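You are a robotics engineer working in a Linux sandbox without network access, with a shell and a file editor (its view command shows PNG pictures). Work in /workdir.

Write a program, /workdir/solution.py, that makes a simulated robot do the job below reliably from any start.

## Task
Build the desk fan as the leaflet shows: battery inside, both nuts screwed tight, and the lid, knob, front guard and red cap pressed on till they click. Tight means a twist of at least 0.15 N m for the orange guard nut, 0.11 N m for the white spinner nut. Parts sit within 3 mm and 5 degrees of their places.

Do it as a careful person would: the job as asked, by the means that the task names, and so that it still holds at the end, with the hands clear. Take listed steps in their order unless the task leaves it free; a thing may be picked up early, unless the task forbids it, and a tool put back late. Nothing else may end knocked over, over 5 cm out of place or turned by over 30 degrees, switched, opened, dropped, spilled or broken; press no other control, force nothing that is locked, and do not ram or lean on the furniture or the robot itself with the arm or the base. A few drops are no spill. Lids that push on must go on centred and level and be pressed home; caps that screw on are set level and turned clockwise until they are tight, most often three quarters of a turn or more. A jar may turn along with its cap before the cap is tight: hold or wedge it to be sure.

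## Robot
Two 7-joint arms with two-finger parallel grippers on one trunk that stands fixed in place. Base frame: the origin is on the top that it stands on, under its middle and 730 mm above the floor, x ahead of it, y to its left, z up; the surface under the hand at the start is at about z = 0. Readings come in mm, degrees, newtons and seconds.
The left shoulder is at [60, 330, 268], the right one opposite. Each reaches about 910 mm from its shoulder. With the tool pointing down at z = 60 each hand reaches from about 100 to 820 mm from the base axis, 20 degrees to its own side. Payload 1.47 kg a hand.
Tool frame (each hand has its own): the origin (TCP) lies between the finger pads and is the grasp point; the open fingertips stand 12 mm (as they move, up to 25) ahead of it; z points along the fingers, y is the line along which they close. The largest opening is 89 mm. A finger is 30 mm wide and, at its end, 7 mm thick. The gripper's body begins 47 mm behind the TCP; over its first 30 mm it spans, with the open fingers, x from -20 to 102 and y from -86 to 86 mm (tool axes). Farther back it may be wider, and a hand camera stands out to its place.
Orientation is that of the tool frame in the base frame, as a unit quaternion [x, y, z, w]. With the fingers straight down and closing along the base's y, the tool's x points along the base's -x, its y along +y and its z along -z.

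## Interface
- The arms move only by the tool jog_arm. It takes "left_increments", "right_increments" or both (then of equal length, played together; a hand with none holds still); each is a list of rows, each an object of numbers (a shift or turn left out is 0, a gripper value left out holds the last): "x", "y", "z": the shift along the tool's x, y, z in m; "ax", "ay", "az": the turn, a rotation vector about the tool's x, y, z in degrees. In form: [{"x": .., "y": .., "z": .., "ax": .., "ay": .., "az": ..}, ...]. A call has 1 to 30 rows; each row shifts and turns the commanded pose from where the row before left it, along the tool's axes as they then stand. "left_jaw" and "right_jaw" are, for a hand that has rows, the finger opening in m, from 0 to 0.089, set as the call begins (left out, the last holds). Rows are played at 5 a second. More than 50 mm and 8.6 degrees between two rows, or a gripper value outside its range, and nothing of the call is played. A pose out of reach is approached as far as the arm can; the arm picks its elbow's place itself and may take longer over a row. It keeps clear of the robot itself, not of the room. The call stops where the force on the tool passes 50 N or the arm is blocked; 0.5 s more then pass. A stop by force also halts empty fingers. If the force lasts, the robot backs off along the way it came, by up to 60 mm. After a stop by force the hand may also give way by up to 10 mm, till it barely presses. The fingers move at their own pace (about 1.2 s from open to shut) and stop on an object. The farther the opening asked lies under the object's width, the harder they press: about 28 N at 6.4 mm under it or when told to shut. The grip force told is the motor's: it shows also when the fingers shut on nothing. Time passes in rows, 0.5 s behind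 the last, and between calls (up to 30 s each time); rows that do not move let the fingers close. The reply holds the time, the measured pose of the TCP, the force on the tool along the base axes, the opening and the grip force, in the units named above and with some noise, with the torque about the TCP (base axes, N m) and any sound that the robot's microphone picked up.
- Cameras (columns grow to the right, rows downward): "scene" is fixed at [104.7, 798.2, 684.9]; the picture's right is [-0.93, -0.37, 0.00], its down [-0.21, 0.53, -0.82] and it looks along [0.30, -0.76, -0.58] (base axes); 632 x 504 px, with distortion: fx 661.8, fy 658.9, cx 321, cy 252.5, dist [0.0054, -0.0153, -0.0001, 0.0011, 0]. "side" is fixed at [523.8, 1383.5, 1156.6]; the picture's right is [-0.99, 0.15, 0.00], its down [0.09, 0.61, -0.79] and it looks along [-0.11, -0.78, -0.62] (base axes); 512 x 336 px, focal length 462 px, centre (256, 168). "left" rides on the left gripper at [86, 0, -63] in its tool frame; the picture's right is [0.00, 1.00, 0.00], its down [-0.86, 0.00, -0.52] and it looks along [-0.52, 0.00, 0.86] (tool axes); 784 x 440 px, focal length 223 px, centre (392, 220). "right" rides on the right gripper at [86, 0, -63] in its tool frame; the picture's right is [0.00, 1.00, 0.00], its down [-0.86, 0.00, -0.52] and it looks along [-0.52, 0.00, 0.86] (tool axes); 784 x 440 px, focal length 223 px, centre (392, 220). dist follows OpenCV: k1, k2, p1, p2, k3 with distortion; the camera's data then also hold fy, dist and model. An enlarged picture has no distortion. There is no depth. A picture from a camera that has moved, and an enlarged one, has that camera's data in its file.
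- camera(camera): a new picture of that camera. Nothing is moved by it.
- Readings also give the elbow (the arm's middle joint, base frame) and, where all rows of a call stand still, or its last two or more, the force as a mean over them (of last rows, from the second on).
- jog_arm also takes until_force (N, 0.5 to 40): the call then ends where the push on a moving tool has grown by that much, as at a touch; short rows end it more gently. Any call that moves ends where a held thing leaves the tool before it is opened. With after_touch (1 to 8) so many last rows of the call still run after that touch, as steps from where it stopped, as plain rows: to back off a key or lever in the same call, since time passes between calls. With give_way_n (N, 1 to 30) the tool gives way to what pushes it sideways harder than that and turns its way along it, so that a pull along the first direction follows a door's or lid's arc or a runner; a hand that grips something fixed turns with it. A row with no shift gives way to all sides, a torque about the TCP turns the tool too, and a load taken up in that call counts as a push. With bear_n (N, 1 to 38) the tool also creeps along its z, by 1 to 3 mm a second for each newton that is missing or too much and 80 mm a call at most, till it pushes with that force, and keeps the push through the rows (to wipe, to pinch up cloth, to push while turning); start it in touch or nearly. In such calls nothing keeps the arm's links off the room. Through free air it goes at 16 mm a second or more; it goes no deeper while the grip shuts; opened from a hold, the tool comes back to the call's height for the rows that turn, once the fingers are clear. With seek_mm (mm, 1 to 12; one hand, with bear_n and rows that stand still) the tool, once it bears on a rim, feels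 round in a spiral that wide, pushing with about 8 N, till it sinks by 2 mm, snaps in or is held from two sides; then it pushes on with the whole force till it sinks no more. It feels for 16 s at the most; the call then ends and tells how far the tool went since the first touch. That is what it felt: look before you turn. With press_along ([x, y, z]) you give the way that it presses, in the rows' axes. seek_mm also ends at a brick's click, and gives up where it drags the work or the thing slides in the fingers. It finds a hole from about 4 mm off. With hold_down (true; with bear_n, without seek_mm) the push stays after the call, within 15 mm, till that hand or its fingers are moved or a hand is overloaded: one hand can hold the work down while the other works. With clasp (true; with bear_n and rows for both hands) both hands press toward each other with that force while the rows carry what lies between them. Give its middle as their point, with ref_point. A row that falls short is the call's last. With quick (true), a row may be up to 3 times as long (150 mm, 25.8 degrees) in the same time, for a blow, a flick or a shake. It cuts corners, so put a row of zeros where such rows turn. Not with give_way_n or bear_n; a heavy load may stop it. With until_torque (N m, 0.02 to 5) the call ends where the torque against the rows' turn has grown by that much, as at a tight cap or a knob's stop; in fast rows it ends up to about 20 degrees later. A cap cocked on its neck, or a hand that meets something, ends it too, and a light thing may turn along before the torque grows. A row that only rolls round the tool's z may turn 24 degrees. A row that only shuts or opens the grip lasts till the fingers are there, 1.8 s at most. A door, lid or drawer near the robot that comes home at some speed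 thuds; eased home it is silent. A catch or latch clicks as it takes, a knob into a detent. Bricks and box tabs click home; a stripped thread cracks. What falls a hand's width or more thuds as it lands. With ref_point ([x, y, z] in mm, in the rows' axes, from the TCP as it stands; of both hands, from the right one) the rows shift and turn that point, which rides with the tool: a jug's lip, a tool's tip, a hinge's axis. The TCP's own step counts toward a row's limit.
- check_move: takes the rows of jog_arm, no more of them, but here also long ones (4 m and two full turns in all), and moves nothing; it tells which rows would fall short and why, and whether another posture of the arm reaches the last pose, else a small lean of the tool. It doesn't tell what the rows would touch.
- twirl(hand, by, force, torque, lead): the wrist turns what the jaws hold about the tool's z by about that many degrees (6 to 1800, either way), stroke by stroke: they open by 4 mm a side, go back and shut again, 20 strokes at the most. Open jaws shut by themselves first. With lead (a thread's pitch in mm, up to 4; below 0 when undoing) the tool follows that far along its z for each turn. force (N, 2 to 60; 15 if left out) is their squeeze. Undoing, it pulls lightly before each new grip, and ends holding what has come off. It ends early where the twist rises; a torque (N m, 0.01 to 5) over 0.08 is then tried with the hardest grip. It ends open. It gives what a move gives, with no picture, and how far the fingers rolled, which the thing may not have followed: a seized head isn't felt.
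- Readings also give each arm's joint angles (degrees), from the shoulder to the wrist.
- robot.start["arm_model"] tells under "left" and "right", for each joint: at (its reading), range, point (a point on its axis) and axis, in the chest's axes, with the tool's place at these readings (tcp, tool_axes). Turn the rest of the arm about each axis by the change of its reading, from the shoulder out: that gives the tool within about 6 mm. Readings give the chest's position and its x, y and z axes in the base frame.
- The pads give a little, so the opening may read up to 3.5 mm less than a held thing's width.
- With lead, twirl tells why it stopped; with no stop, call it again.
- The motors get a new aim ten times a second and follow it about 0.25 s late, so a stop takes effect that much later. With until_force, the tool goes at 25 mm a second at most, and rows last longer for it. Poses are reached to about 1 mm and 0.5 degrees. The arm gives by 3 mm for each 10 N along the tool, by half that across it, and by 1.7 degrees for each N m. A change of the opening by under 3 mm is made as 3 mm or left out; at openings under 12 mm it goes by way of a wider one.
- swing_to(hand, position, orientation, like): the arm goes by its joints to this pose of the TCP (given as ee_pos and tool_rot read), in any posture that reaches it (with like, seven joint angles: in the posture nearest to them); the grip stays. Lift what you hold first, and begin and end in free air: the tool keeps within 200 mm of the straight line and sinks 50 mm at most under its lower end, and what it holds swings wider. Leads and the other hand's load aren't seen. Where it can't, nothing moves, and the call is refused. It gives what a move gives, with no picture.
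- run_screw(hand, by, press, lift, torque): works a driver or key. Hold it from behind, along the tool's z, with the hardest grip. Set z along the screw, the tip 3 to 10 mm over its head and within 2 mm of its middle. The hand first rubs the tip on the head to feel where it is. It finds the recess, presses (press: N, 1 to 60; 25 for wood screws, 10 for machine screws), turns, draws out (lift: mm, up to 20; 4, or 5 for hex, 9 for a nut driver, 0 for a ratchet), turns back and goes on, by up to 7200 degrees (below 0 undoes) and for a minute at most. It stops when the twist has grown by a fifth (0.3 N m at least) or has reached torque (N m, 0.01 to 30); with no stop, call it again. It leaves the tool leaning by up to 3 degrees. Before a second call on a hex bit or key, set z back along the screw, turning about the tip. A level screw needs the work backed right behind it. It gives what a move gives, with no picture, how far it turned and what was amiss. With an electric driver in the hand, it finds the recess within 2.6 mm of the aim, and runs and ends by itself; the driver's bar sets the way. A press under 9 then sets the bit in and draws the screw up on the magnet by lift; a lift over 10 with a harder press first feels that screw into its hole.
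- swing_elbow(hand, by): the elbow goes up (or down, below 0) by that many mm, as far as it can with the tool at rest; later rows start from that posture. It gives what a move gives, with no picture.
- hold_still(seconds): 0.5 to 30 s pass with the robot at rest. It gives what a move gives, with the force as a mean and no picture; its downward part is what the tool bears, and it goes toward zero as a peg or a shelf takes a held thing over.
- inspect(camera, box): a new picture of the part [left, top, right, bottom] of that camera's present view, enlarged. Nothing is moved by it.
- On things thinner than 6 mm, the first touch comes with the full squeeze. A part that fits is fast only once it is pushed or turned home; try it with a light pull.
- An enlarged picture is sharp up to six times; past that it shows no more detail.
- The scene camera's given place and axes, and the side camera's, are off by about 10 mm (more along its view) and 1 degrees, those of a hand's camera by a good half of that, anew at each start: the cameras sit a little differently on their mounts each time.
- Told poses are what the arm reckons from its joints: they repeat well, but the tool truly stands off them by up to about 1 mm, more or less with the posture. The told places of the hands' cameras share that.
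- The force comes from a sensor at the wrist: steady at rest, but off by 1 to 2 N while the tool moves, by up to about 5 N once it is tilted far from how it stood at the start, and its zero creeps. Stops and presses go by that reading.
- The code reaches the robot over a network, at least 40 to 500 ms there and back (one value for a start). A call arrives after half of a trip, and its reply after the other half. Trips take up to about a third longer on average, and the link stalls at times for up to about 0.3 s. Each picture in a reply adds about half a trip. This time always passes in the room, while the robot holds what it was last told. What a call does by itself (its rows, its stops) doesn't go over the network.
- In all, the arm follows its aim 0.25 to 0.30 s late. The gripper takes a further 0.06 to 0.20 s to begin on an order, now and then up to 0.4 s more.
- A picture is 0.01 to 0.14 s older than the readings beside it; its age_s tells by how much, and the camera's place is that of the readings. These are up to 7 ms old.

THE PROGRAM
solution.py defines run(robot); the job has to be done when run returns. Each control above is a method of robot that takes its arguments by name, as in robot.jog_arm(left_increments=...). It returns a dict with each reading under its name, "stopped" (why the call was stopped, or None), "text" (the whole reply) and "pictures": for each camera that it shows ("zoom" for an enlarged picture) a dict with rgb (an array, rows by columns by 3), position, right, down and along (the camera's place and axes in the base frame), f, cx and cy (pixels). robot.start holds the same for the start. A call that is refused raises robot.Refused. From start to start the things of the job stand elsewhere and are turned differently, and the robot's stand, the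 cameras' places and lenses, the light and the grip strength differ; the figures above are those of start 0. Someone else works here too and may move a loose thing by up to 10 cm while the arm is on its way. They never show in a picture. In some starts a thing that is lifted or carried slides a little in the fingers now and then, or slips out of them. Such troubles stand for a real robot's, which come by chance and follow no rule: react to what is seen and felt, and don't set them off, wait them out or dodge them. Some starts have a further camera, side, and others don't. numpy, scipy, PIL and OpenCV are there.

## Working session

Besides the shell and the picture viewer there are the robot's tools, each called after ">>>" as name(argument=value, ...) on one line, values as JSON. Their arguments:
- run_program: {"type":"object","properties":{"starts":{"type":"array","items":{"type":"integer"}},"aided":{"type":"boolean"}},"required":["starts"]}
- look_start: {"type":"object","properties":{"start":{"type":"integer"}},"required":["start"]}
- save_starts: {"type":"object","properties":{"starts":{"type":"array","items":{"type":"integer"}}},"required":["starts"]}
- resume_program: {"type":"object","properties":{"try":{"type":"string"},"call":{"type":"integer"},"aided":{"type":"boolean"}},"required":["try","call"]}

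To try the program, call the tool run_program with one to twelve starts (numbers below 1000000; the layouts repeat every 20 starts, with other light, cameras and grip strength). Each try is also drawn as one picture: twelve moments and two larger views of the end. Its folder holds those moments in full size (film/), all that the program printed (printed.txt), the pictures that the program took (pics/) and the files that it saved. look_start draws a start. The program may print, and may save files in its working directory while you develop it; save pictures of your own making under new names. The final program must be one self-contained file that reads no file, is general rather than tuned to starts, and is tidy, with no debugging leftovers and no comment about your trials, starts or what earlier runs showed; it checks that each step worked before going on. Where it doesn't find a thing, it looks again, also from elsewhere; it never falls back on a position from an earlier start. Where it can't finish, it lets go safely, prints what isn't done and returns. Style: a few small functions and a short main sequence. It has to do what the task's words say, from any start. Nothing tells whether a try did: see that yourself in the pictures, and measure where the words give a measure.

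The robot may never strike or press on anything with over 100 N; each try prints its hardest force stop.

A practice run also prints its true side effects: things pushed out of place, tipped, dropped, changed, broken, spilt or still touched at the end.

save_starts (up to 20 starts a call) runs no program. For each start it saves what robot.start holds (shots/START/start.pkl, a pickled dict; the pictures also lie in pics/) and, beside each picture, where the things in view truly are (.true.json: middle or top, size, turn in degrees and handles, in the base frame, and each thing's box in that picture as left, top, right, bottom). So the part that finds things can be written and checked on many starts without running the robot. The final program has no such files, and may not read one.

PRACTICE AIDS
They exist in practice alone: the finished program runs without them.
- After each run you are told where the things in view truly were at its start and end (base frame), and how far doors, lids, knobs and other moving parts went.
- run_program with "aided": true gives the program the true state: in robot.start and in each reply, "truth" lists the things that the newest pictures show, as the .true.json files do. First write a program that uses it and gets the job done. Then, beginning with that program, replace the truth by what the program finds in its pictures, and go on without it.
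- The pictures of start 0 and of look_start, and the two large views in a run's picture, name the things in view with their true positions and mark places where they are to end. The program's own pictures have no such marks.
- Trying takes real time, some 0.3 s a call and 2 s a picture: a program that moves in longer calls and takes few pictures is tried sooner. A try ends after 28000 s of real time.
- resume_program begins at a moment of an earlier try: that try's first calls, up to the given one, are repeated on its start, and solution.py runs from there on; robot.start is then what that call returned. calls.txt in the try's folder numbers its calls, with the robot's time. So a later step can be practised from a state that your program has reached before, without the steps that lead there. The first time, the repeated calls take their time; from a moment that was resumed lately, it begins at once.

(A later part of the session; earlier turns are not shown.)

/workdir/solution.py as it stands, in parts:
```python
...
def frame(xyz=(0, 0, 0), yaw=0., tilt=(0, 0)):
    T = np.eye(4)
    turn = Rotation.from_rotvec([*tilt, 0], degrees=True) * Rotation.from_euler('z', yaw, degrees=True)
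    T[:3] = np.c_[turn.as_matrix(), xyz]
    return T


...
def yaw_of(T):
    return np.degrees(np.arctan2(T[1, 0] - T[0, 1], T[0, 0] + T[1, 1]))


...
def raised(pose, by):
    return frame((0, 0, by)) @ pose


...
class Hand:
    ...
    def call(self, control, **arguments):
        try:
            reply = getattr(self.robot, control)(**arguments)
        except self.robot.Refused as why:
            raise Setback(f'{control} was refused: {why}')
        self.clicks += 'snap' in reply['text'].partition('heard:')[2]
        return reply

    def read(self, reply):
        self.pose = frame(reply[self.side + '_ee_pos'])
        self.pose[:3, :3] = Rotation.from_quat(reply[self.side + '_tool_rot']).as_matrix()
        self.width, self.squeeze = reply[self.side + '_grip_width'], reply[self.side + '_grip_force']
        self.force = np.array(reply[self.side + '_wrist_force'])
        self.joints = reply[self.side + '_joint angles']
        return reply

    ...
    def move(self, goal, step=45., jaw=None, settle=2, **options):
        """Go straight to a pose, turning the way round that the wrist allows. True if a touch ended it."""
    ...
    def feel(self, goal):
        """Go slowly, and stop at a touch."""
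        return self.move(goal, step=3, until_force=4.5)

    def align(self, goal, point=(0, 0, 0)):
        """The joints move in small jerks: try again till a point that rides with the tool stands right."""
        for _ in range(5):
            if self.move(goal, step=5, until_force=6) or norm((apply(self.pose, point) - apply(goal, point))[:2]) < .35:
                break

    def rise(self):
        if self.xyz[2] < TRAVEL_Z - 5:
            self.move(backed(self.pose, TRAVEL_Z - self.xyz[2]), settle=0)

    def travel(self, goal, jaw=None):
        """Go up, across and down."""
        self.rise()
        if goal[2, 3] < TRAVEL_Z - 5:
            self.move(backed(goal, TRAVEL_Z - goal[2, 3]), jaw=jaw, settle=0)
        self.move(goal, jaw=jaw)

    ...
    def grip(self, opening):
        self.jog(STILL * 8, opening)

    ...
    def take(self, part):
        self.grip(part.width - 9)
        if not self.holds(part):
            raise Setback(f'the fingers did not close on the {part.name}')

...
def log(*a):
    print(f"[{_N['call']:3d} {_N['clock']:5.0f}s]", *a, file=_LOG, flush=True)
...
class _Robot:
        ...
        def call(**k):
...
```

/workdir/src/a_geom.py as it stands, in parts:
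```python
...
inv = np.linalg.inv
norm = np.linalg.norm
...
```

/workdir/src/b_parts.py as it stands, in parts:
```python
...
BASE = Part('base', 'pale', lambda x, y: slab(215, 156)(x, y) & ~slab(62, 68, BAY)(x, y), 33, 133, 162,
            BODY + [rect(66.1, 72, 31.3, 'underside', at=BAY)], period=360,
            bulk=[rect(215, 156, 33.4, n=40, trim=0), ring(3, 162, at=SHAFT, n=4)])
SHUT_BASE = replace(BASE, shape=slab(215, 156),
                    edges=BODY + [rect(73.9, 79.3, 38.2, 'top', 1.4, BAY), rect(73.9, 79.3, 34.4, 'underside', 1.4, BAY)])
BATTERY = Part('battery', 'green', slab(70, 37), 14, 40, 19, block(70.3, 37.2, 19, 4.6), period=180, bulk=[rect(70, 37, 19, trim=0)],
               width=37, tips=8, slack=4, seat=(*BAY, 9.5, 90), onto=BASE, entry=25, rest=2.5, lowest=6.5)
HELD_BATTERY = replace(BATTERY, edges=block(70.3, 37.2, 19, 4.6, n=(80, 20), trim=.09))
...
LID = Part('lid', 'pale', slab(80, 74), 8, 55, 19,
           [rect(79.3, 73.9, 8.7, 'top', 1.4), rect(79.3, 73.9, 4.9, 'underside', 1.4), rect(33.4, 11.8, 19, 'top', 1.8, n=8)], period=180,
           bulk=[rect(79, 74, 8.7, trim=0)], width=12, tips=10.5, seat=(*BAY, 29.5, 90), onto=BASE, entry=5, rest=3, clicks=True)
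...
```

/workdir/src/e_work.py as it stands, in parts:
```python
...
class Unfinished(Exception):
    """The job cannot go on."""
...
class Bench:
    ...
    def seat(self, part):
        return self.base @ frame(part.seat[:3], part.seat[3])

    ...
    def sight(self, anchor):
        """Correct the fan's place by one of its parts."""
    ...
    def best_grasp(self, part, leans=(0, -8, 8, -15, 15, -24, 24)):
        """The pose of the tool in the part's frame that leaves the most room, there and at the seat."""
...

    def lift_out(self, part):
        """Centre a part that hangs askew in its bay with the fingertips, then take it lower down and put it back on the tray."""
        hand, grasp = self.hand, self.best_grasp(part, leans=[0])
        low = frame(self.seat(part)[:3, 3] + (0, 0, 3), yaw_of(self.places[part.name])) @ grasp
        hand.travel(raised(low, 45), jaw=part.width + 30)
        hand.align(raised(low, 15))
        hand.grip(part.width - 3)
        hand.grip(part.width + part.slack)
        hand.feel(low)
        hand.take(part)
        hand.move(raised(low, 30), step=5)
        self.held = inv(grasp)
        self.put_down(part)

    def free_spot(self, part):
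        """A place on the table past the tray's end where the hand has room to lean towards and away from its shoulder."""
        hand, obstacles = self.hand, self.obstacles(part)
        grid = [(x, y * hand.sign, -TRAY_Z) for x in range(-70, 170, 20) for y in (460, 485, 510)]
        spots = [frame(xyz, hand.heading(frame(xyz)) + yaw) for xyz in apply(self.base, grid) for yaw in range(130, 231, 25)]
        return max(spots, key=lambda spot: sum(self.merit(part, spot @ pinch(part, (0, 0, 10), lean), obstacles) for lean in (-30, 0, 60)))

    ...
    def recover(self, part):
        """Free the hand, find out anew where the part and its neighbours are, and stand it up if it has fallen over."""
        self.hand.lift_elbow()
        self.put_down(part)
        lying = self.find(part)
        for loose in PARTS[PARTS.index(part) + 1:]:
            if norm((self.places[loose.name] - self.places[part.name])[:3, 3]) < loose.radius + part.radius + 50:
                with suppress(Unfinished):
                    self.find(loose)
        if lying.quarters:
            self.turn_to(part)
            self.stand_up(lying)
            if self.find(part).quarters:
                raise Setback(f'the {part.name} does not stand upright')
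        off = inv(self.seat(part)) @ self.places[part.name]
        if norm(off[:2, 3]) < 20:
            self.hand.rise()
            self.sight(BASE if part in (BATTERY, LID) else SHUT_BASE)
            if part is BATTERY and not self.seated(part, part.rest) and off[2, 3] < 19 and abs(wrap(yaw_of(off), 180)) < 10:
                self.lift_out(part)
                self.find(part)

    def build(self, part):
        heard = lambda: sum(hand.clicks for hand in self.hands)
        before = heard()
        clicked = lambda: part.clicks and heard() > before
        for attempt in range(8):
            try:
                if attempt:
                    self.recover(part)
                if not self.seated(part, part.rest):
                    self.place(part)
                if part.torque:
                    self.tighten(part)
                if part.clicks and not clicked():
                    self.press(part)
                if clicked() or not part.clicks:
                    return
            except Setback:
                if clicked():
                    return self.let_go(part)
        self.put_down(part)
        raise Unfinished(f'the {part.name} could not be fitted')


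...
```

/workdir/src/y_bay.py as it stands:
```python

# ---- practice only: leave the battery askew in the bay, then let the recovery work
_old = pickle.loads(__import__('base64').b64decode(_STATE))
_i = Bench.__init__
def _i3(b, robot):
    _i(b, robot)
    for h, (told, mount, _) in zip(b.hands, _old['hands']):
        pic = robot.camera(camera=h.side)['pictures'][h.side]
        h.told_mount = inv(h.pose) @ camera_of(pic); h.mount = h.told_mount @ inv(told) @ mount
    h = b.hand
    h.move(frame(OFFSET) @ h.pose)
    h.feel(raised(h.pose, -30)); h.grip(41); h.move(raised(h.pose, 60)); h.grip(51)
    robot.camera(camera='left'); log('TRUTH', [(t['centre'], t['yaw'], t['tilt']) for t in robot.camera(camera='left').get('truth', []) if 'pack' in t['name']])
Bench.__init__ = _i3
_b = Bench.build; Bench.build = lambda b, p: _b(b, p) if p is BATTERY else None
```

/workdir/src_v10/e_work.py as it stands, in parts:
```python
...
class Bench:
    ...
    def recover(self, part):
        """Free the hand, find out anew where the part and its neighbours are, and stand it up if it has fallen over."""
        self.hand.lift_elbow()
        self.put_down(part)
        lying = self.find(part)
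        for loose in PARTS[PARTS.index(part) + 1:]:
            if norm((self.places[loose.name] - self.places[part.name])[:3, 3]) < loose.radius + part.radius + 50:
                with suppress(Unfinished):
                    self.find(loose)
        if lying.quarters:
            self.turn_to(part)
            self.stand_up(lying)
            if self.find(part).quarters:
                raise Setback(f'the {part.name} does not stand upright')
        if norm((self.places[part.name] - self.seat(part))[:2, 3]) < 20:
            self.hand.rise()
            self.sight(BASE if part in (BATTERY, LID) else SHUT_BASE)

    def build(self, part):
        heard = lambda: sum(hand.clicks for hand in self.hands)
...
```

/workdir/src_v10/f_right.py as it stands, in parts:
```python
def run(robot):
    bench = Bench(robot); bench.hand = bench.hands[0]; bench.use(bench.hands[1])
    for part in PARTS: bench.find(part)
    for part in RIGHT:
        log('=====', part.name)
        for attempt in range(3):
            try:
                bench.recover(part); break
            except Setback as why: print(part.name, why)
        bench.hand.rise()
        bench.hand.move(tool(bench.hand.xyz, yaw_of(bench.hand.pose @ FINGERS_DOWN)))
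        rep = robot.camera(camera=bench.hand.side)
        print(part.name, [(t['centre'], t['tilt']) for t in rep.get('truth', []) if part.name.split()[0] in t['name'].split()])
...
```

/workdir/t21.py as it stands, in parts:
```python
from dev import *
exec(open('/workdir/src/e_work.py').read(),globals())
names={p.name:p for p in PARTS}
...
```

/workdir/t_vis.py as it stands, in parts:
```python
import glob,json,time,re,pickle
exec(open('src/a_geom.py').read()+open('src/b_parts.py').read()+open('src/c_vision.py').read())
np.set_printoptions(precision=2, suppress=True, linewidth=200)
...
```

```bash
cd /workdir && sed -n 1,90p runs/051_start115/log.txt | cut -c1-220 | sed -n 28,75p
```

```text
[227   378s] jog_a l {'left_jaw': 0.067} -> [221.6, 23.5, 269.7] y89.5 t0.4 j [-25, 134, -28] el [24, 400, 555] w 67.2 0.1 F [0.0, 0.1, 0.4] M [-0.01, -0.02, 0.0]  
[228   380s] jog_a l {'left_jaw': 0.067} -> [220.4, 21.2, 93.6] y89.8 t0.2 j [-10, 152, -28] el [61, 327, 566] w 67.2 0.0 F [-0.2, 0.2, 0.7] M [-0.03, -0.03, 0.0]  
[229   383s] jog_a l {'until_force': 6} -> [221.4, 21.7, 63.6] y89.8 t0.2 j [-4, 153, -28] el [73, 304, 564] w 67.2 0.3 F [0.3, 0.2, 0.6] M [-0.03, 0.03, -0.01]  
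[230   384s] jog_a l {'until_force': 6} -> [221.3, 21.6, 63.7] y89.8 t0.4 j [-5, 154, -27] el [73, 304, 564] w 67.2 0.1 F [0.0, -0.1, 0.8] M [0.03, 0.0, 0.0]  
[231   386s] jog_a l {'until_force': 6} -> [221.3, 22.4, 63.8] y89.8 t0.5 j [-5, 154, -29] el [72, 306, 564] w 67.2 0.2 F [-0.1, 0.0, 0.7] M [0.0, -0.03, -0.01]  
[232   388s] jog_a l {'until_force': 6} -> [220.2, 22.3, 64.0] y89.8 t0.2 j [-5, 154, -28] el [73, 305, 564] w 67.2 0.0 F [-0.2, 0.1, 1.0] M [-0.01, -0.03, 0.0]  
[233   389s] jog_a l {'until_force': 6} -> [221.1, 22.4, 63.8] y89.9 t0.3 j [-5, 154, -27] el [73, 305, 564] w 67.2 0.1 F [-0.2, 0.0, 0.7] M [0.0, -0.04, -0.01]  
[234   392s] jog_a l {'left_jaw': 0.034} -> [221.2, 21.5, 63.9] y89.9 t0.3 j [-4, 154, -27] el [73, 304, 564] w 34.4 0.1 F [-0.1, 0.3, 0.3] M [-0.05, -0.03, 0.0]  
[235   394s] jog_a l {'left_jaw': 0.041} -> [221.2, 21.5, 63.9] y89.9 t0.3 j [-4, 154, -27] el [73, 304, 564] w 41.2 0.0 F [0.0, 0.1, 0.4] M [-0.02, -0.01, 0.0]  
[236   396s] jog_a l {'until_force': 4.5} -> [221.3, 22.4, 53.9] y89.9 t0.3 j [-3, 154, -27] el [77, 296, 563] w 41.2 0.0 F [0.1, 0.2, 1.3] M [-0.01, -0.02, -0.02] stopped in row 7 (left hand): TOUCH 
[237   399s] jog_a l {'left_jaw': 0.028} -> [223.7, 21.8, 57.6] y90.2 t0.3 j [-3, 154, -28] el [76, 298, 564] w 30.8 6.6 F [2.7, 1.8, 4.2] M [0.02, -0.06, -0.06] stopped in row 7 (left hand): the held thing left the tool
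[237   399s] setback the fingers did not close on the battery
[237   399s] seat [3.98 1.57 8.69] 0.0
[237   399s] grasp [225.08  23.64  54.37] yaw 89.9 tilt [0. 0.] room -3.5
[237   399s] seat [3.98 1.57 8.69] 0.0
[237   399s] grasp [225.08  23.64  54.37] yaw 89.9 tilt [0. 0.] room -3.5
[238   400s] jog_a l  -> [222.0, 22.9, 103.7] y90.3 t0.2 j [-12, 152, -28] el [55, 335, 566] w 28.4 0.0 F [0.1, -0.2, 0.7] M [0.03, 0.01, -0.01] stopped in row 2 (left hand): the held thing left the tool 
[238   400s] setback stopped in row 2 (left hand): the held thing left the tool; the commanded pose is now the measured one
[238   400s] SETBACK stopped in row 2 (left hand): the held thing left the tool; the commanded pose is now the measured one
[238   400s] CHECKPOINT 238
[239   401s] swing l {'hand': 'left', 'by': 250} -> [222.0, 23.0, 103.5] y90.3 t0.2 j [-12, 152, -28] el [55, 335, 566] w 28.4 0.0 F [-0.1, 0.1, 0.8] M [0.0, -0.01, -0.01]  ['left hand out of reach, approached as far as 
[240   404s] jog_a l {'left_jaw': 0.041} -> [222.0, 23.0, 103.6] y90.3 t0.2 j [-11, 152, -28] el [55, 335, 566] w 41.6 0.2 F [-0.2, 0.1, 0.6] M [-0.01, -0.03, -0.01]  
[241   405s] jog_a l  -> [222.1, 22.8, 129.0] y90.3 t0.2 j [-15, 150, -28] el [46, 351, 565] w 41.6 0.1 F [-0.1, 0.1, 0.7] M [-0.01, -0.02, -0.01]  
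[242   407s] jog_a l {'left_jaw': 0.051} -> [221.4, 22.8, 148.6] y90.3 t0.2 j [-18, 149, -28] el [40, 362, 563] w 50.4 0.2 F [0.4, 0.3, 0.7] M [-0.03, 0.06, -0.02]  
[243   407s]    fit battery  [222.93  22.93  22.19] yaw 89.9 tilt [0. 0.] q 0.93 moved [-2.16 -0.71  0.  ] T [223.0, 21.0, 29.0] -90.0 22
[244   409s] jog_a l  -> [221.6, 23.3, 270.0] y90.4 t0.2 j [-26, 135, -28] el [18, 397, 555] w 50.4 0.0 F [0.0, -0.1, 0.0] M [0.02, -0.01, -0.01]  
[246   411s] jog_a l  -> [222.1, 83.5, 270.0] y90.3 t0.1 j [-37, 142, -32] el [-7, 444, 535] w 50.4 0.0 F [-0.3, -0.2, 0.8] M [0.04, -0.04, -0.01]  
[248   413s] jog_a l  -> [221.4, 23.3, 270.2] y90.3 t0.1 j [-26, 135, -28] el [19, 398, 555] w 50.4 0.2 F [-0.4, 0.2, 0.7] M [-0.03, -0.07, -0.01]  
[248   413s]    confirm battery  [223.36  20.41  27.27] yaw 89.9 tilt [0. 0.] q 1.00 moved [ 0.43 -2.52  5.07] T [223.0, 21.0, 29.0] -90.0 22
[248   413s] FOUND battery 0 [223.36  20.41  27.27] yaw 89.9 tilt [0. 0.]
[249   413s]    fit blade  [246.68 170.11   4.  ] yaw -3.7 tilt [0. 0.] q 0.95 moved [ 1.51 -0.46  0.  ] T [240.0, 161.0, 15.0] -120.0 0
[249   413s] FOUND blade 0 [246.68 170.11   4.  ] yaw -3.7 tilt [0. 0.]
[250   413s]    sight base  [284.06  -0.48   4.  ] yaw -0.0 tilt [0. 0.] q 0.83 moved [ 1.36 -0.64  0.  ] T [283.0, 0.0, 85.0] -90.0 0
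[250   413s] seat [ 0.9  -1.02 13.77] 0.0
[250   413s] grasp [223.36  20.41  59.44] yaw 89.9 tilt [0. 0.] room 6.7
[251   417s] jog_a l {'left_jaw': 0.067} -> [222.9, 21.8, 269.7] y89.8 t0.2 j [-25, 134, -29] el [20, 396, 556] w 66.4 0.0 F [-0.3, 0.0, 0.5] M [0.01, -0.06, -0.01]  
[252   419s] jog_a l {'left_jaw': 0.067} -> [222.7, 21.6, 93.6] y89.8 t0.2 j [-10, 152, -28] el [59, 326, 566] w 66.4 0.1 F [-0.1, 0.3, 0.5] M [-0.05, -0.02, 0.0]  
[253   421s] jog_a l {'until_force': 6} -> [222.5, 21.3, 64.3] y89.8 t0.2 j [-4, 153, -28] el [72, 303, 564] w 66.4 0.0 F [-0.2, -0.1, 0.7] M [0.02, -0.04, -0.01]  
[254   424s] jog_a l {'left_jaw': 0.034} -> [222.6, 21.3, 64.3] y89.9 t0.3 j [-4, 153, -29] el [73, 303, 564] w 33.6 0.0 F [0.0, 0.3, 0.6] M [-0.04, 0.0, 0.0]  
[255   427s] jog_a l {'left_jaw': 0.041} -> [222.6, 21.3, 64.3] y89.9 t0.3 j [-4, 153, -29] el [73, 303, 564] w 41.6 0.2 F [-0.5, 0.4, 0.7] M [-0.06, -0.08, 0.0]  
[256   429s] jog_a l {'until_force': 4.5} -> [222.8, 20.6, 54.1] y89.9 t0.2 j [-2, 154, -28] el [78, 294, 563] w 41.6 0.1 F [0.1, -0.2, 1.5] M [0.03, 0.0, -0.01] stopped in row 7 (left hand): TOUCH 
[257   432s] jog_a l {'left_jaw': 0.028} -> [224.6, 21.0, 58.6] y90.2 t0.1 j [-3, 153, -28] el [76, 297, 563] w 29.2 15.7 F [3.3, 2.8, 9.4] M [0.06, 0.02, -0.04]  
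[257   432s] setback the fingers did not close on the battery
[257   432s] SETBACK the fingers did not close on the battery
[257   432s] CHECKPOINT 257
[258   432s] swing l {'hand': 'left', 'by': 250} -> [224.6, 21.0, 58.6] y90.2 t0.1 j [-3, 153, -28] el [76, 297, 563] w 29.2 15.1 F [3.3, 2.7, 9.2] M [0.09, 0.03, -0.05]  ['left hand out of reach, approached as far as th
[259   435s] jog_a l {'left_jaw': 0.041} -> [224.4, 21.0, 58.4] y90.2 t0.3 j [-3, 153, -28] el [76, 297, 563] w 41.2 0.1 F [-0.4, 0.2, 0.8] M [-0.02, -0.06, 0.0]  
[260   437s] jog_a l  -> [222.4, 21.1, 79.2] y90.2 t0.2 j [-7, 153, -28] el [65, 315, 565] w 41.6 0.1 F [-0.5, -0.3, 0.6] M [0.04, -0.08, -0.01]  
```

```bash
cd /workdir && python3 - <<'E'
s=open('src/e_work.py').read()
s=s.replace('''        hand.feel(low)
        hand.take(part)
        hand.move(raised(low, 30), step=5)
''','''        hand.move(low, step=2, until_force=15)
        hand.grip(part.width - 1)
        hand.move(low, step=2, until_force=15)
        hand.take(part)
        hand.move(raised(low, 30), step=5)
''')
s=s.replace("for attempt in range(8):","for attempt in range(3):")
open('src/e_try.py','w').write(s)
E
./build.sh e_try.py state115.pkl && cat src/y_bay.py >> solution.py && echo 'OFFSET=(8,0,0)' >> solution.py; grep -n "jog_a" runs/046*/log.txt | sed -n 1,200p | grep -n "TOUCH\|0.041" | cut -c1-220 | head
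```

```text
1108 ../solution.py
6:12:[ 76   162s] jog_a l {'until_force': 4.5} -> [384.1, 135.3, 47.2] y-179.7 t7.9 j [1, 154, 43] el [110, 302, 560] w 50.9 0.2 F [0.0, 0.2, 1.1] M [-0.06, 0.04, -0.03] stopped in row 6 (left hand): TOUCH 
23:53:[102   223s] jog_a l {'until_force': 4.5} -> [381.1, 133.3, 30.7] y-89.8 t0.4 j [7, 148, 128] el [141, 301, 553] w 70.0 24.0 F [0.5, 0.1, 0.1] M [-0.06, 0.05, 0.0] stopped in row 11 (left hand): TOUCH 
36:73:[118   256s] jog_a l {'left_jaw': 0.041} -> [381.0, 133.0, 63.1] y-179.7 t0.5 j [0, 148, 32] el [106, 302, 561] w 41.2 0.0 F [0.0, -0.1, -0.1] M [0.01, -0.01, 0.0]  
57:114:[149   316s] jog_a l {'left_jaw': 0.041} -> [222.2, 22.7, 59.3] y89.8 t0.5 j [-4, 154, -30] el [68, 298, 564] w 41.2 0.1 F [0.2, 0.1, 0.1] M [-0.02, 0.03, -0.02]  
```

>>> resume_program(try="043_start115", call=202, aided=true)

```text
start 115: the program ran to its end; ended at 494 s after 87 calls; force stops 0; side effects: none; picture: runs/052_start115/film.png
truly, at the start (base frame, mm): desk fan base middle [284.0, 0.0, 85.0], turned -90.0 degrees; green battery pack middle [389.0, 135.0, 14.0], turned 0.0 degrees; white rear guard middle [368.0, 282.0, 24.0], turned -90.0 degrees; blue fan blade middle [240.0, 161.0, 15.0], turned -120.0 degrees; grey battery lid middle [224.0, -152.0, 14.0], turned -90.0 degrees; yellow speed knob middle [214.0, -240.0, 13.0], turned -90.0 degrees; orange guard nut middle [324.0, -135.0, 11.0], turned -90.0 degrees; white spinner nut middle [399.0, -135.0, 15.0], turned -90.0 degrees; blue rimmed front guard middle [366.0, -282.0, 33.0], turned -90.0 degrees; red centre cap middle [214.0, -310.0, 13.0], turned -90.0 degrees; black parts tray middle [314.0, 0.0, 4.0], turned -90.0 degrees; fan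 leaflet middle [581.0, 310.0, 133.0], turned -90.0 degrees
truly, at the end (base frame, mm): desk fan base middle [283.0, 0.0, 85.0], turned -90.0 degrees; green battery pack middle [221.0, 21.0, 29.0], turned -90.0 degrees; white rear guard middle [368.0, 282.0, 24.0], turned -90.0 degrees; blue fan blade middle [240.0, 161.0, 15.0], turned -120.0 degrees; grey battery lid middle [224.0, -152.0, 14.0], turned -90.0 degrees; yellow speed knob middle [214.0, -240.0, 13.0], turned -90.0 degrees; orange guard nut middle [324.0, -135.0, 11.0], turned -90.0 degrees; white spinner nut middle [399.0, -135.0, 15.0], turned -90.0 degrees; blue rimmed front guard middle [366.0, -282.0, 33.0], turned -90.0 degrees; red centre cap middle [214.0, -310.0, 13.0], turned -90.0 degrees; fan leaflet middle [581.0, 310.0, 133.0], turned -90.0 degrees
Not done: battery, lid, knob, rear guard, guard nut, blade, spinner nut, front guard, red cap, because the battery could not be fitted.
```

```bash
cd /workdir && grep -n "0.034" -A8 runs/052_start115/log.txt | cut -c1-230 | head -30; echo; sed -n 100,120p runs/046*/log.txt | cut -c1-220
```

```text
33:[232   389s] jog_a l {'left_jaw': 0.034} -> [221.2, 22.3, 64.1] y89.8 t0.3 j [-5, 154, -28] el [72, 305, 564] w 34.4 0.6 F [-0.2, -0.1, 0.2] M [0.01, -0.06, -0.01]  
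34-[233   391s] jog_a l {'left_jaw': 0.041} -> [221.2, 22.3, 64.1] y89.8 t0.3 j [-5, 154, -28] el [72, 305, 564] w 41.2 0.0 F [0.0, 0.1, 0.5] M [-0.01, -0.01, -0.01]  
35-[234   394s] jog_a l {'until_force': 15} -> [221.7, 21.7, 54.0] y89.8 t0.4 j [-3, 154, -28] el [78, 295, 563] w 41.6 0.2 F [-0.3, 0.3, 1.5] M [0.01, 0.02, -0.01] stopped in row 11 (left hand): TOUCH 
36-[235   396s] jog_a l {'left_jaw': 0.036} -> [221.6, 21.7, 55.3] y90.0 t0.5 j [-3, 153, -27] el [77, 296, 563] w 36.4 0.1 F [0.5, 0.4, 1.8] M [-0.02, 0.02, 0.0] stopped in row 3 (left hand): the held thing left the tool 
37-[236   398s] jog_a l {'until_force': 15} -> [221.7, 22.1, 54.6] y89.9 t0.2 j [-3, 154, -28] el [77, 296, 563] w 44.8 0.0 F [0.5, 0.2, 0.7] M [-0.01, 0.05, 0.0] stopped in row 6 (left hand): TOUCH 
38-[237   400s] jog_a l {'left_jaw': 0.028} -> [224.5, 21.9, 58.9] y90.3 t0.3 j [-4, 154, -28] el [76, 299, 564] w 28.0 12.0 F [4.2, 3.2, 6.1] M [0.01, 0.01, -0.09] stopped in row 8 (left hand): the held thing left the tool 
39-[237   400s] setback the fingers did not close on the battery
40-[237   400s] seat [4.4  1.26 9.45] 0.0
41-[237   400s] grasp [225.49  23.68  55.12] yaw 89.9 tilt [0. 0.] room -3.9
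--
70:[258   432s] jog_a l {'left_jaw': 0.034} -> [222.3, 22.0, 64.1] y89.8 t0.3 j [-5, 154, -29] el [72, 304, 564] w 33.6 0.1 F [0.0, 0.1, 0.5] M [-0.01, 0.0, -0.01]  
71-[259   435s] jog_a l {'left_jaw': 0.041} -> [222.3, 22.0, 64.1] y89.8 t0.3 j [-5, 154, -29] el [72, 304, 564] w 40.8 0.0 F [0.0, 0.0, 0.6] M [0.01, 0.0, -0.01]  
72-[260   437s] jog_a l {'until_force': 15} -> [222.9, 20.4, 54.3] y89.4 t0.1 j [-2, 153, -29] el [78, 294, 563] w 40.8 0.1 F [-0.3, 0.3, 1.4] M [0.0, -0.03, -0.01] stopped in row 10 (left hand): TOUCH 
73-[261   440s] jog_a l {'left_jaw': 0.036} -> [222.7, 20.3, 55.1] y89.4 t0.3 j [-3, 153, -29] el [77, 295, 563] w 36.4 1.3 F [-0.9, 0.3, 3.0] M [0.05, -0.03, -0.01]  
74-[262   442s] jog_a l {'until_force': 15} -> [223.2, 20.2, 55.2] y89.4 t0.5 j [-2, 153, -29] el [78, 294, 563] w 38.4 1.1 F [-0.9, 1.4, 5.7] M [0.14, 0.05, -0.03] stopped in row 7 (left hand): TOUCH 
75-[263   445s] jog_a l {'left_jaw': 0.028} -> [224.4, 19.8, 57.8] y89.8 t0.5 j [-3, 153, -29] el [77, 297, 563] w 30.0 12.1 F [1.9, 1.6, 6.1] M [0.11, 0.0, 0.19] stopped in row 8 (left hand): the held thing left the tool 
76-[263   445s] setback the fingers did not close on the battery
77-[263   445s] SETBACK the fingers did not close on the battery
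78-[263   445s] CHECKPOINT 263
--
97:[279   470s] jog_a l {'left_jaw': 0.034} -> [222.4, 21.0, 63.4] y90.0 t0.4 j [-4, 153, -29] el [72, 302, 564] w 34.0 0.1 F [-0.3, 0.0, 0.6] M [0.0, -0.05, -0.01]  
98-[280   473s] jog_a l {'left_jaw': 0.041} -> [222.4, 21.0, 63.5] y90.0 t0.4 j [-4, 153, -29] el [72, 302, 564] w 41.2 0.0 F [-0.3, 0.0, 0.8] M [0.0, -0.04, -0.01]  
99-[281   476s] jog_a l {'until_force': 15} -> [222.5, 20.7, 54.2] y90.0 t0.0 j [-2, 154, -28] el [77, 294, 563] w 41.2 0.2 F [-0.6, 0.6, 1.8] M [0.0, -0.02, -0.02] stopped in row 10 (left hand): TOUCH 
100-[282   478s] jog_a l {'left_jaw': 0.036} -> [222.1, 20.9, 55.6] y90.2 t0.0 j [-3, 154, -28] el [76, 295, 563] w 35.6 2.6 F [-1.4, 0.3, 2.0] M [0.03, -0.08, -0.02] stopped in row 6 (left hand): the held thing left the tool 
101-[283   479s] jog_a l {'until_force': 15} -> [222.9, 20.4, 56.0] y90.2 t0.5 j [-3, 153, -29] el [77, 295, 563] w 34.8 0.3 F [-0.7, 1.3, 3.3] M [-0.02, -0.02, -0.04] stopped in row 6 (left hand): TOUCH 
102-[284   481s] jog_a l {'left_jaw': 0.028} -> [225.6, 20.1, 59.9] y90.4 t0.1 j [-3, 153, -28] el [75, 298, 564] w 25.6 5.6 F [0.1, 1.2, 4.0] M [0.03, -0.06, -0.05] stopped in row 2 (left hand): the held thing left the tool 
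103-[284   481s] setback the fingers did not close on the battery
104-[285   484s] jog_a l {'left_jaw': 0.041} -> [224.2, 19.9, 59.1] y90.4 t0.1 j [-3, 153, -28] el [75, 297, 564] w 41.2 0.1 F [-0.5, 0.1, 0.5] M [-0.02, -0.07, -0.01]  
105-[286   485s] jog_a l  -> [224.5, 20.4, 83.9] y90.4 t0.2 j [-8, 152, -29] el [62, 317, 565] w 41.2 0.0 F [-0.2, -0.2, 0.6] M [0.04, -0.04, -0.02]  

[136   291s] jog_a l  -> [381.2, 132.8, 39.7] y-179.2 t0.2 j [5, 148, 34] el [128, 296, 556] w 36.8 23.2 F [0.1, 0.1, -0.9] M [-0.01, 0.02, -0.01]  
[137   294s] jog_a l {'until_force': 4.5} -> [381.0, 132.9, 66.3] y-179.7 t0.2 j [0, 148, 32] el [104, 303, 561] w 36.8 23.1 F [0.1, -0.1, -1.2] M [0.01, 0.02, -0.02]  
[138   294s]    held battery  [381.33 133.19  34.9 ] yaw 0.2 tilt [0. 0.] q 1.00 moved [-0.01  0.76  0.9 ] T [381.0, 133.0, 44.0] 0.0 0
[139   297s] jog_a l  -> [381.0, 134.0, 270.0] y-179.7 t0.1 j [-20, 130, 28] el [6, 334, 561] w 36.8 22.8 F [0.0, -0.1, -0.7] M [0.02, -0.01, -0.01]  
[140   300s] jog_a l  -> [223.2, 23.7, 270.5] y90.3 t0.7 j [-27, 135, -35] el [-15, 380, 552] w 36.8 23.1 F [0.3, -0.1, -1.1] M [0.01, 0.05, -0.02]  
[141   300s]    held battery  [223.97  23.09 230.95] yaw -90.2 tilt [-0.51 -0.25] q 1.00 moved [ 0.34 -0.   -8.15] T [223.0, 23.0, 240.0] -90.0 1
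[142   300s]    sight base  [283.56   0.33   4.  ] yaw 0.0 tilt [0. 0.] q 0.76 moved [-1.29 -0.56  0.  ] T [284.0, 0.0, 85.0] -90.0 0
[143   306s] jog_a l  -> [220.7, 23.5, 89.8] y90.3 t0.2 j [-10, 153, -32] el [45, 318, 565] w 36.8 23.6 F [0.5, 0.2, -1.2] M [-0.02, 0.06, -0.01]  
[144   306s]    held battery  [220.98  23.15  50.25] yaw -89.6 tilt [-0.14  0.16] q 1.00 moved [-0.2  0.  -0. ] T [221.0, 24.0, 59.0] -90.0 0
[145   308s] jog_a l {'until_force': 6} -> [221.9, 23.2, 81.3] y89.8 t0.4 j [-8, 153, -31] el [53, 311, 565] w 36.8 23.2 F [0.0, -0.1, -1.0] M [0.01, -0.01, -0.02]  
[146   310s] jog_a l {'until_force': 6} -> [221.9, 23.0, 80.8] y90.3 t0.5 j [-8, 153, -31] el [51, 312, 565] w 36.8 23.4 F [0.1, -0.1, -0.9] M [0.01, 0.02, -0.02]  
[147   313s] jog_a l {'until_force': 4.5} -> [222.2, 22.7, 59.3] y89.8 t0.5 j [-4, 154, -30] el [68, 298, 564] w 36.8 23.2 F [0.2, -0.1, -1.0] M [-0.03, 0.01, -0.02]  
[148   313s]    held battery  [222.75  22.25  19.75] yaw -90.1 tilt [-0.28 -0.17] q 1.00 moved [ 0.04 -0.    0.  ] T [222.0, 23.0, 29.0] -90.0 0
[148   313s] seat [0.8  0.05 6.25] 0.3
[149   316s] jog_a l {'left_jaw': 0.041} -> [222.2, 22.7, 59.3] y89.8 t0.5 j [-4, 154, -30] el [68, 298, 564] w 41.2 0.1 F [0.2, 0.1, 0.1] M [-0.02, 0.03, -0.02]  
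[150   318s] jog_a l  -> [221.4, 22.5, 84.3] y89.8 t0.5 j [-9, 153, -31] el [49, 314, 565] w 41.2 0.0 F [0.4, 0.1, -0.1] M [-0.02, 0.05, -0.02]  
[151   320s] jog_a l {'left_jaw': 0.051} -> [221.8, 22.4, 104.2] y89.8 t0.5 j [-12, 152, -32] el [37, 326, 565] w 51.1 0.0 F [0.1, -0.2, -0.1] M [0.02, 0.01, -0.02]  
[152   320s]    fit battery  [222.34  21.24  13.62] yaw -90.3 tilt [0. 0.] q 1.00 moved [-0.41 -1.01 -6.13] T [222.0, 21.0, 23.0] -90.0 0
[152   320s] seat [ 0.39 -0.96  0.12] 0.0
[153   323s] jog_a l  -> [220.4, 21.9, 270.0] y89.8 t0.4 j [-27, 134, -35] el [-14, 377, 552] w 51.1 0.2 F [0.5, 0.2, -0.2] M [-0.03, 0.07, -0.02]  
[154   328s] jog_a l  -> [320.6, 420.0, 291.0] y-90.0 t0.5 j [-41, 141, 69] el [-77, 267, 524] w 51.1 0.0 F [0.1, 0.1, 0.1] M [-0.02, 0.01, -0.01]  
```

```bash
cd /workdir && for f in runs/0[2-4]*/log.txt; do awk '/===== battery/{p=1} /===== lid/{p=0} p && / seat \[/' $f | sed 's/.*seat //' | tr -d '[]' | awk -v f=$f '{ if (($1<6 && $1>-6 && $2<6 && $2>-6) && $3>3.6) print f, $0}'; done | head -60
```

```text
runs/022_start30/log.txt -3.71  2.68 10.36 17.52765038321353
runs/023_start20/log.txt -0.41  2.   11.15 0.7718633859934143
runs/023_start20/log.txt  1.75  0.62 11.35 0.9271819061738087
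runs/023_start27/log.txt  0.01 -1.19 24.75 1.0724848470080601
runs/025_start32/log.txt  0.67 -0.73  4.31 1.0007176910610047
runs/025_start34/log.txt  0.07 -0.37 15.37 0.9414401623603399
runs/025_start34/log.txt  1.28  2.55 10.46 1.0330904052025132
runs/025_start34/log.txt -0.49  1.48 12.55 0.7920868326514751
runs/025_start34/log.txt  1.54 -1.29 10.68 0.6590311404911767
runs/025_start34/log.txt  0.81  0.62 10.48 0.8211737938908252
runs/025_start34/log.txt -0.65 -0.15 11.38 0.6211144967107987
runs/025_start34/log.txt  1.69 -0.06 10.27 0.3765073564625748
runs/025_start34/log.txt -0.37  1.9   4.17 0.0
runs/025_start36/log.txt  0.24  0.08 24.42 0.6742255043414809
runs/025_start37/log.txt  0.5  -0.09 11.71 0.0
runs/025_start37/log.txt  1.95 -0.44 12.11 0.0
runs/025_start43/log.txt  0.45 -1.72 24.64 1.6586296875310502
runs/025_start43/log.txt  0.44  0.   13.61 1.8051679197318973
runs/025_start46/log.txt -0.2  -0.53 24.16 0.6778819949914023
runs/025_start46/log.txt  0.93 -0.6  24.25 0.34889579940025667
runs/025_start46/log.txt -0.58 -0.28 24.15 0.46501745527650434
runs/025_start46/log.txt  0.97 -1.1  23.97 0.7720964117449256
runs/031_start20/log.txt -0.28  0.42 12.55 0.9
runs/031_start21/log.txt -0.05 -1.4  23.88 0.8
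runs/031_start21/log.txt  0.47  0.81 11.73 0.9
runs/031_start21/log.txt -0.21  0.79  3.94 1.1
runs/031_start22/log.txt  0.94  0.75 11.63 0.8
runs/031_start22/log.txt  1.95 -0.21 11.54 1.1
runs/031_start25/log.txt  0.42 -0.29 24.63 0.8
runs/031_start25/log.txt  1.32 -0.27 24.99 0.9
runs/031_start25/log.txt -0.47  0.1  25.51 1.2
runs/031_start25/log.txt  0.38 -0.97 24.59 1.4
runs/031_start25/log.txt  0.7   0.97 24.97 1.5
runs/031_start25/log.txt -0.27 -1.23 25.08 1.5
runs/031_start25/log.txt  2.05 -0.53 24.99 1.5
runs/031_start25/log.txt  0.16  1.39 25.91 1.7
runs/031_start25/log.txt -1.77 -1.09 25.2  1.8
runs/031_start25/log.txt  1.67 -1.04 25.6  1.9
runs/031_start25/log.txt  1.72  1.36 25.69 2.1
runs/031_start25/log.txt -1.08  0.05 25.52 2.2
runs/031_start25/log.txt -0.08 -1.54 25.55 2.2
runs/031_start25/log.txt -1.02  4.66  9.24 1.3
runs/031_start25/log.txt  0.99 -0.93  9.15 1.6
runs/031_start25/log.txt -1.48  3.28 11.18 1.5
runs/031_start25/log.txt  0.59 -1.57 10.57 1.5
runs/032_start21/log.txt  0.74 -1.46 23.38 1.1
runs/032_start21/log.txt  0.52 -0.58 23.68 1.0
runs/032_start22/log.txt   0.46   3.92 114.9 
runs/032_start22/log.txt  1.96 -0.68  8.83 8.3
runs/032_start22/log.txt  1.96 -0.68  8.83 8.3
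runs/032_start22/log.txt  4.86 -0.51  6.05 27.7
runs/032_start22/log.txt  4.86 -0.51  6.05 27.7
runs/032_start22/log.txt  5.05 -0.38  6.3  26.1
runs/032_start22/log.txt  5.05 -0.38  6.3  26.1
runs/032_start22/log.txt  4.24 -1.46 11.24 20.0
runs/032_start22/log.txt  4.24 -1.46 11.24 20.0
runs/032_start22/log.txt  3.58 -1.77 11.72 16.4
runs/032_start22/log.txt  3.58 -1.77 11.72 16.4
runs/032_start22/log.txt  4.32 -1.9  11.98 18.3
runs/032_start22/log.txt  4.32 -1.9  11.98 18.3
```

```bash
cd /workdir && python3 - <<'E'
s=open('src/e_work.py').read()
a=s.index('    def lift_out(self, part):'); b=s.index('    def free_spot(self, part):')
s=s[:a]+'''    def roll_up(self, part):
        """Shut the fingers just over the bay's rim: that rolls a battery that hangs askew there onto its edge, where it can be taken."""
        hand = self.hand
        over = frame(self.seat(part)[:3, 3] + (0, 0, 18), yaw_of(self.places[part.name])) @ self.best_grasp(part, leans=[0])
        hand.travel(raised(over, 30), jaw=part.width + 30)
        hand.align(over)
        for w in (30, 24, 18, 12):
            hand.grip(w)
            log([(t['centre'], t['yaw'], t['tilt']) for t in hand.call('camera', camera='left').get('truth', []) if 'pack' in t['name']])
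        hand.grip(part.width + 30)
        hand.rise()
        raise Unfinished('test')

'''+s[b:]
s=s.replace("self.lift_out(part)","self.roll_up(part)")
open('src/e_try.py','w').write(s)
E
./build.sh e_try.py state115.pkl && cat src/y_bay.py >> solution.py && echo 'OFFSET=(8,0,0)' >> solution.py
```

```text
1105 ../solution.py
```

>>> resume_program(try="043_start115", call=202, aided=true)

```text
start 115: the program ran to its end; ended at 405 s after 38 calls; force stops 0; side effects: none; picture: runs/053_start115/film.png
truly, at the start (base frame, mm): desk fan base middle [284.0, 0.0, 85.0], turned -90.0 degrees; green battery pack middle [389.0, 135.0, 14.0], turned 0.0 degrees; white rear guard middle [368.0, 282.0, 24.0], turned -90.0 degrees; blue fan blade middle [240.0, 161.0, 15.0], turned -120.0 degrees; grey battery lid middle [224.0, -152.0, 14.0], turned -90.0 degrees; yellow speed knob middle [214.0, -240.0, 13.0], turned -90.0 degrees; orange guard nut middle [324.0, -135.0, 11.0], turned -90.0 degrees; white spinner nut middle [399.0, -135.0, 15.0], turned -90.0 degrees; blue rimmed front guard middle [366.0, -282.0, 33.0], turned -90.0 degrees; red centre cap middle [214.0, -310.0, 13.0], turned -90.0 degrees; black parts tray middle [314.0, 0.0, 4.0], turned -90.0 degrees; fan leaflet middle [581.0, 310.0, 133.0], turned -90.0 degrees
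truly, at the end (base frame, mm): desk fan base middle [283.0, 0.0, 85.0], turned -90.0 degrees; green battery pack middle [221.0, 22.0, 29.0], turned -90.0 degrees; white rear guard middle [368.0, 282.0, 24.0], turned -90.0 degrees; blue fan blade middle [239.0, 161.0, 15.0], turned -120.0 degrees; grey battery lid middle [224.0, -152.0, 14.0], turned -90.0 degrees; yellow speed knob middle [214.0, -240.0, 13.0], turned -90.0 degrees; orange guard nut middle [324.0, -135.0, 11.0], turned -90.0 degrees; white spinner nut middle [399.0, -135.0, 15.0], turned -90.0 degrees; blue rimmed front guard middle [366.0, -282.0, 33.0], turned -90.0 degrees; red centre cap middle [214.0, -310.0, 13.0], turned -90.0 degrees; fan leaflet middle [581.0, 310.0, 133.0], turned -90.0 degrees
Not done: battery, lid, knob, rear guard, guard nut, blade, spinner nut, front guard, red cap, because test.
```

```bash
cd /workdir && tail -n 18 runs/053_start115/log.txt | cut -c1-230
```

```text
[226   372s]    sight base  [282.74   0.28   4.  ] yaw -0.0 tilt [0. 0.] q 0.85 moved [-0.76  0.45  0.  ] T [283.0, 0.0, 85.0] -90.0 0
[226   372s] seat [4.04 1.53 8.1 ] 0.0
[226   372s] grasp [225.18  23.71  53.77] yaw 89.8 tilt [0. 0.] room -3.5
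[227   378s] jog_a l {'left_jaw': 0.067} -> [221.3, 22.4, 270.1] y89.8 t0.3 j [-25, 134, -27] el [25, 400, 555] w 67.2 0.0 F [0.3, 0.0, 0.8] M [0.0, 0.03, -0.01]  
[228   380s] jog_a l {'left_jaw': 0.067} -> [220.9, 21.5, 93.9] y89.9 t0.5 j [-10, 152, -28] el [60, 328, 566] w 67.2 0.2 F [-0.2, 0.1, 0.6] M [-0.01, -0.04, -0.01]  
[229   383s] jog_a l {'until_force': 6} -> [220.9, 22.4, 63.8] y89.8 t0.1 j [-5, 154, -28] el [73, 305, 564] w 67.2 0.1 F [0.0, 0.1, 0.6] M [0.0, -0.01, -0.01]  
[230   386s] jog_a l {'left_jaw': 0.03} -> [221.2, 22.5, 63.9] y89.8 t0.2 j [-5, 154, -28] el [73, 305, 564] w 30.8 1.6 F [1.1, 0.1, 1.1] M [-0.03, -0.1, 0.01]  
[231   386s] [([222.0, 23.0, 29.0], -90.0, 21)]
[232   388s] jog_a l {'left_jaw': 0.024} -> [223.5, 22.1, 64.8] y90.2 t0.5 j [-5, 154, -27] el [73, 305, 564] w 24.8 2.6 F [5.0, 1.5, 3.4] M [0.02, -0.24, -0.02]  
[233   388s] [([222.0, 23.0, 29.0], -90.0, 22)]
[234   391s] jog_a l {'left_jaw': 0.018} -> [225.4, 21.8, 66.0] y90.3 t0.6 j [-5, 153, -27] el [73, 305, 564] w 19.2 4.6 F [8.5, 2.2, 4.4] M [0.06, -0.31, -0.05]  
[235   391s] [([221.0, 22.0, 30.0], -90.0, 25)]
[236   394s] jog_a l {'left_jaw': 0.012} -> [226.8, 21.3, 67.6] y90.2 t0.8 j [-5, 153, -27] el [73, 306, 564] w 14.4 6.0 F [12.1, 2.5, 6.6] M [0.11, -0.31, -0.02]  
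[237   394s] [([221.0, 22.0, 30.0], -90.0, 28)]
[238   398s] jog_a l {'left_jaw': 0.067} -> [227.5, 21.8, 67.7] y90.2 t1.2 j [-5, 153, -26] el [72, 306, 564] w 67.2 0.1 F [-0.2, 0.3, 0.8] M [-0.04, -0.03, -0.01]  
[239   400s] jog_a l  -> [220.2, 21.5, 266.5] y89.7 t0.2 j [-25, 135, -28] el [20, 396, 555] w 67.2 0.0 F [-0.2, 0.0, 0.7] M [0.01, -0.03, -0.01]  
[240   405s] jog_a l  -> [319.0, 420.8, 290.3] y-89.8 t0.1 j [-42, 142, 77] el [-95, 317, 522] w 67.2 0.0 F [-0.1, 0.0, 0.3] M [0.0, -0.03, 0.0]  
[240   405s] END real 86
```

```bash
cd /workdir && rm -f src/e_try.py && python3 - <<'E'
s=open('src/e_work.py').read()
a=s.index('    def lift_out(self, part):'); b=s.index('    def free_spot(self, part):')
s=s[:a]+s[b:]
old=s[s.index("        off = inv(self.seat(part)) @ self.places[part.name]\n"):s.index("    def build(self, part):")]
s=s.replace(old,'''        if norm((self.places[part.name] - self.seat(part))[:2, 3]) < 20:
            self.hand.rise()
            self.sight(BASE if part in (BATTERY, LID) else SHUT_BASE)

''')
open('src/e_work.py','w').write(s)
p=open('src/b_parts.py').read()
p=p.replace("entry=25, rest=2.5, lowest=6.5","entry=25, rest=1.5, lowest=6.5")
open('src/b_parts.py','w').write(p)
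E
diff src/e_work.py src_v10/e_work.py; ./build.sh e_work.py
```

```text
140,146c140,143
<     def visible(self, part, pose, holder=None):
<         """The little that the fingers leave of the battery's sides has to count for more, and only its top shows down in its bay."""
<         if part is not BATTERY:
<             return part
<         shown = BATTERY if holder is None else HELD_BATTERY
<         sunk = norm((pose - self.seat(part))[:2, 3]) < 15 and pose[2, 3] < 35
<         return replace(shown, edges=shown.edges[:1]) if sunk else shown
---
>     def visible(self, part, pose):
>         """Only the battery's top shows once it is down in its bay."""
>         sunk = part is BATTERY and norm((pose - self.seat(part))[:2, 3]) < 15 and pose[2, 3] < 35
>         return SUNK_BATTERY if sunk else part
155c152
<         part = self.visible(part, guess, holder)
---
>         part = self.visible(part, guess)
345c342
<             if self.seated(part, max(part.rest, part.lowest)):
---
>             if self.seated(part, part.rest):
1087 ../solution.py
```

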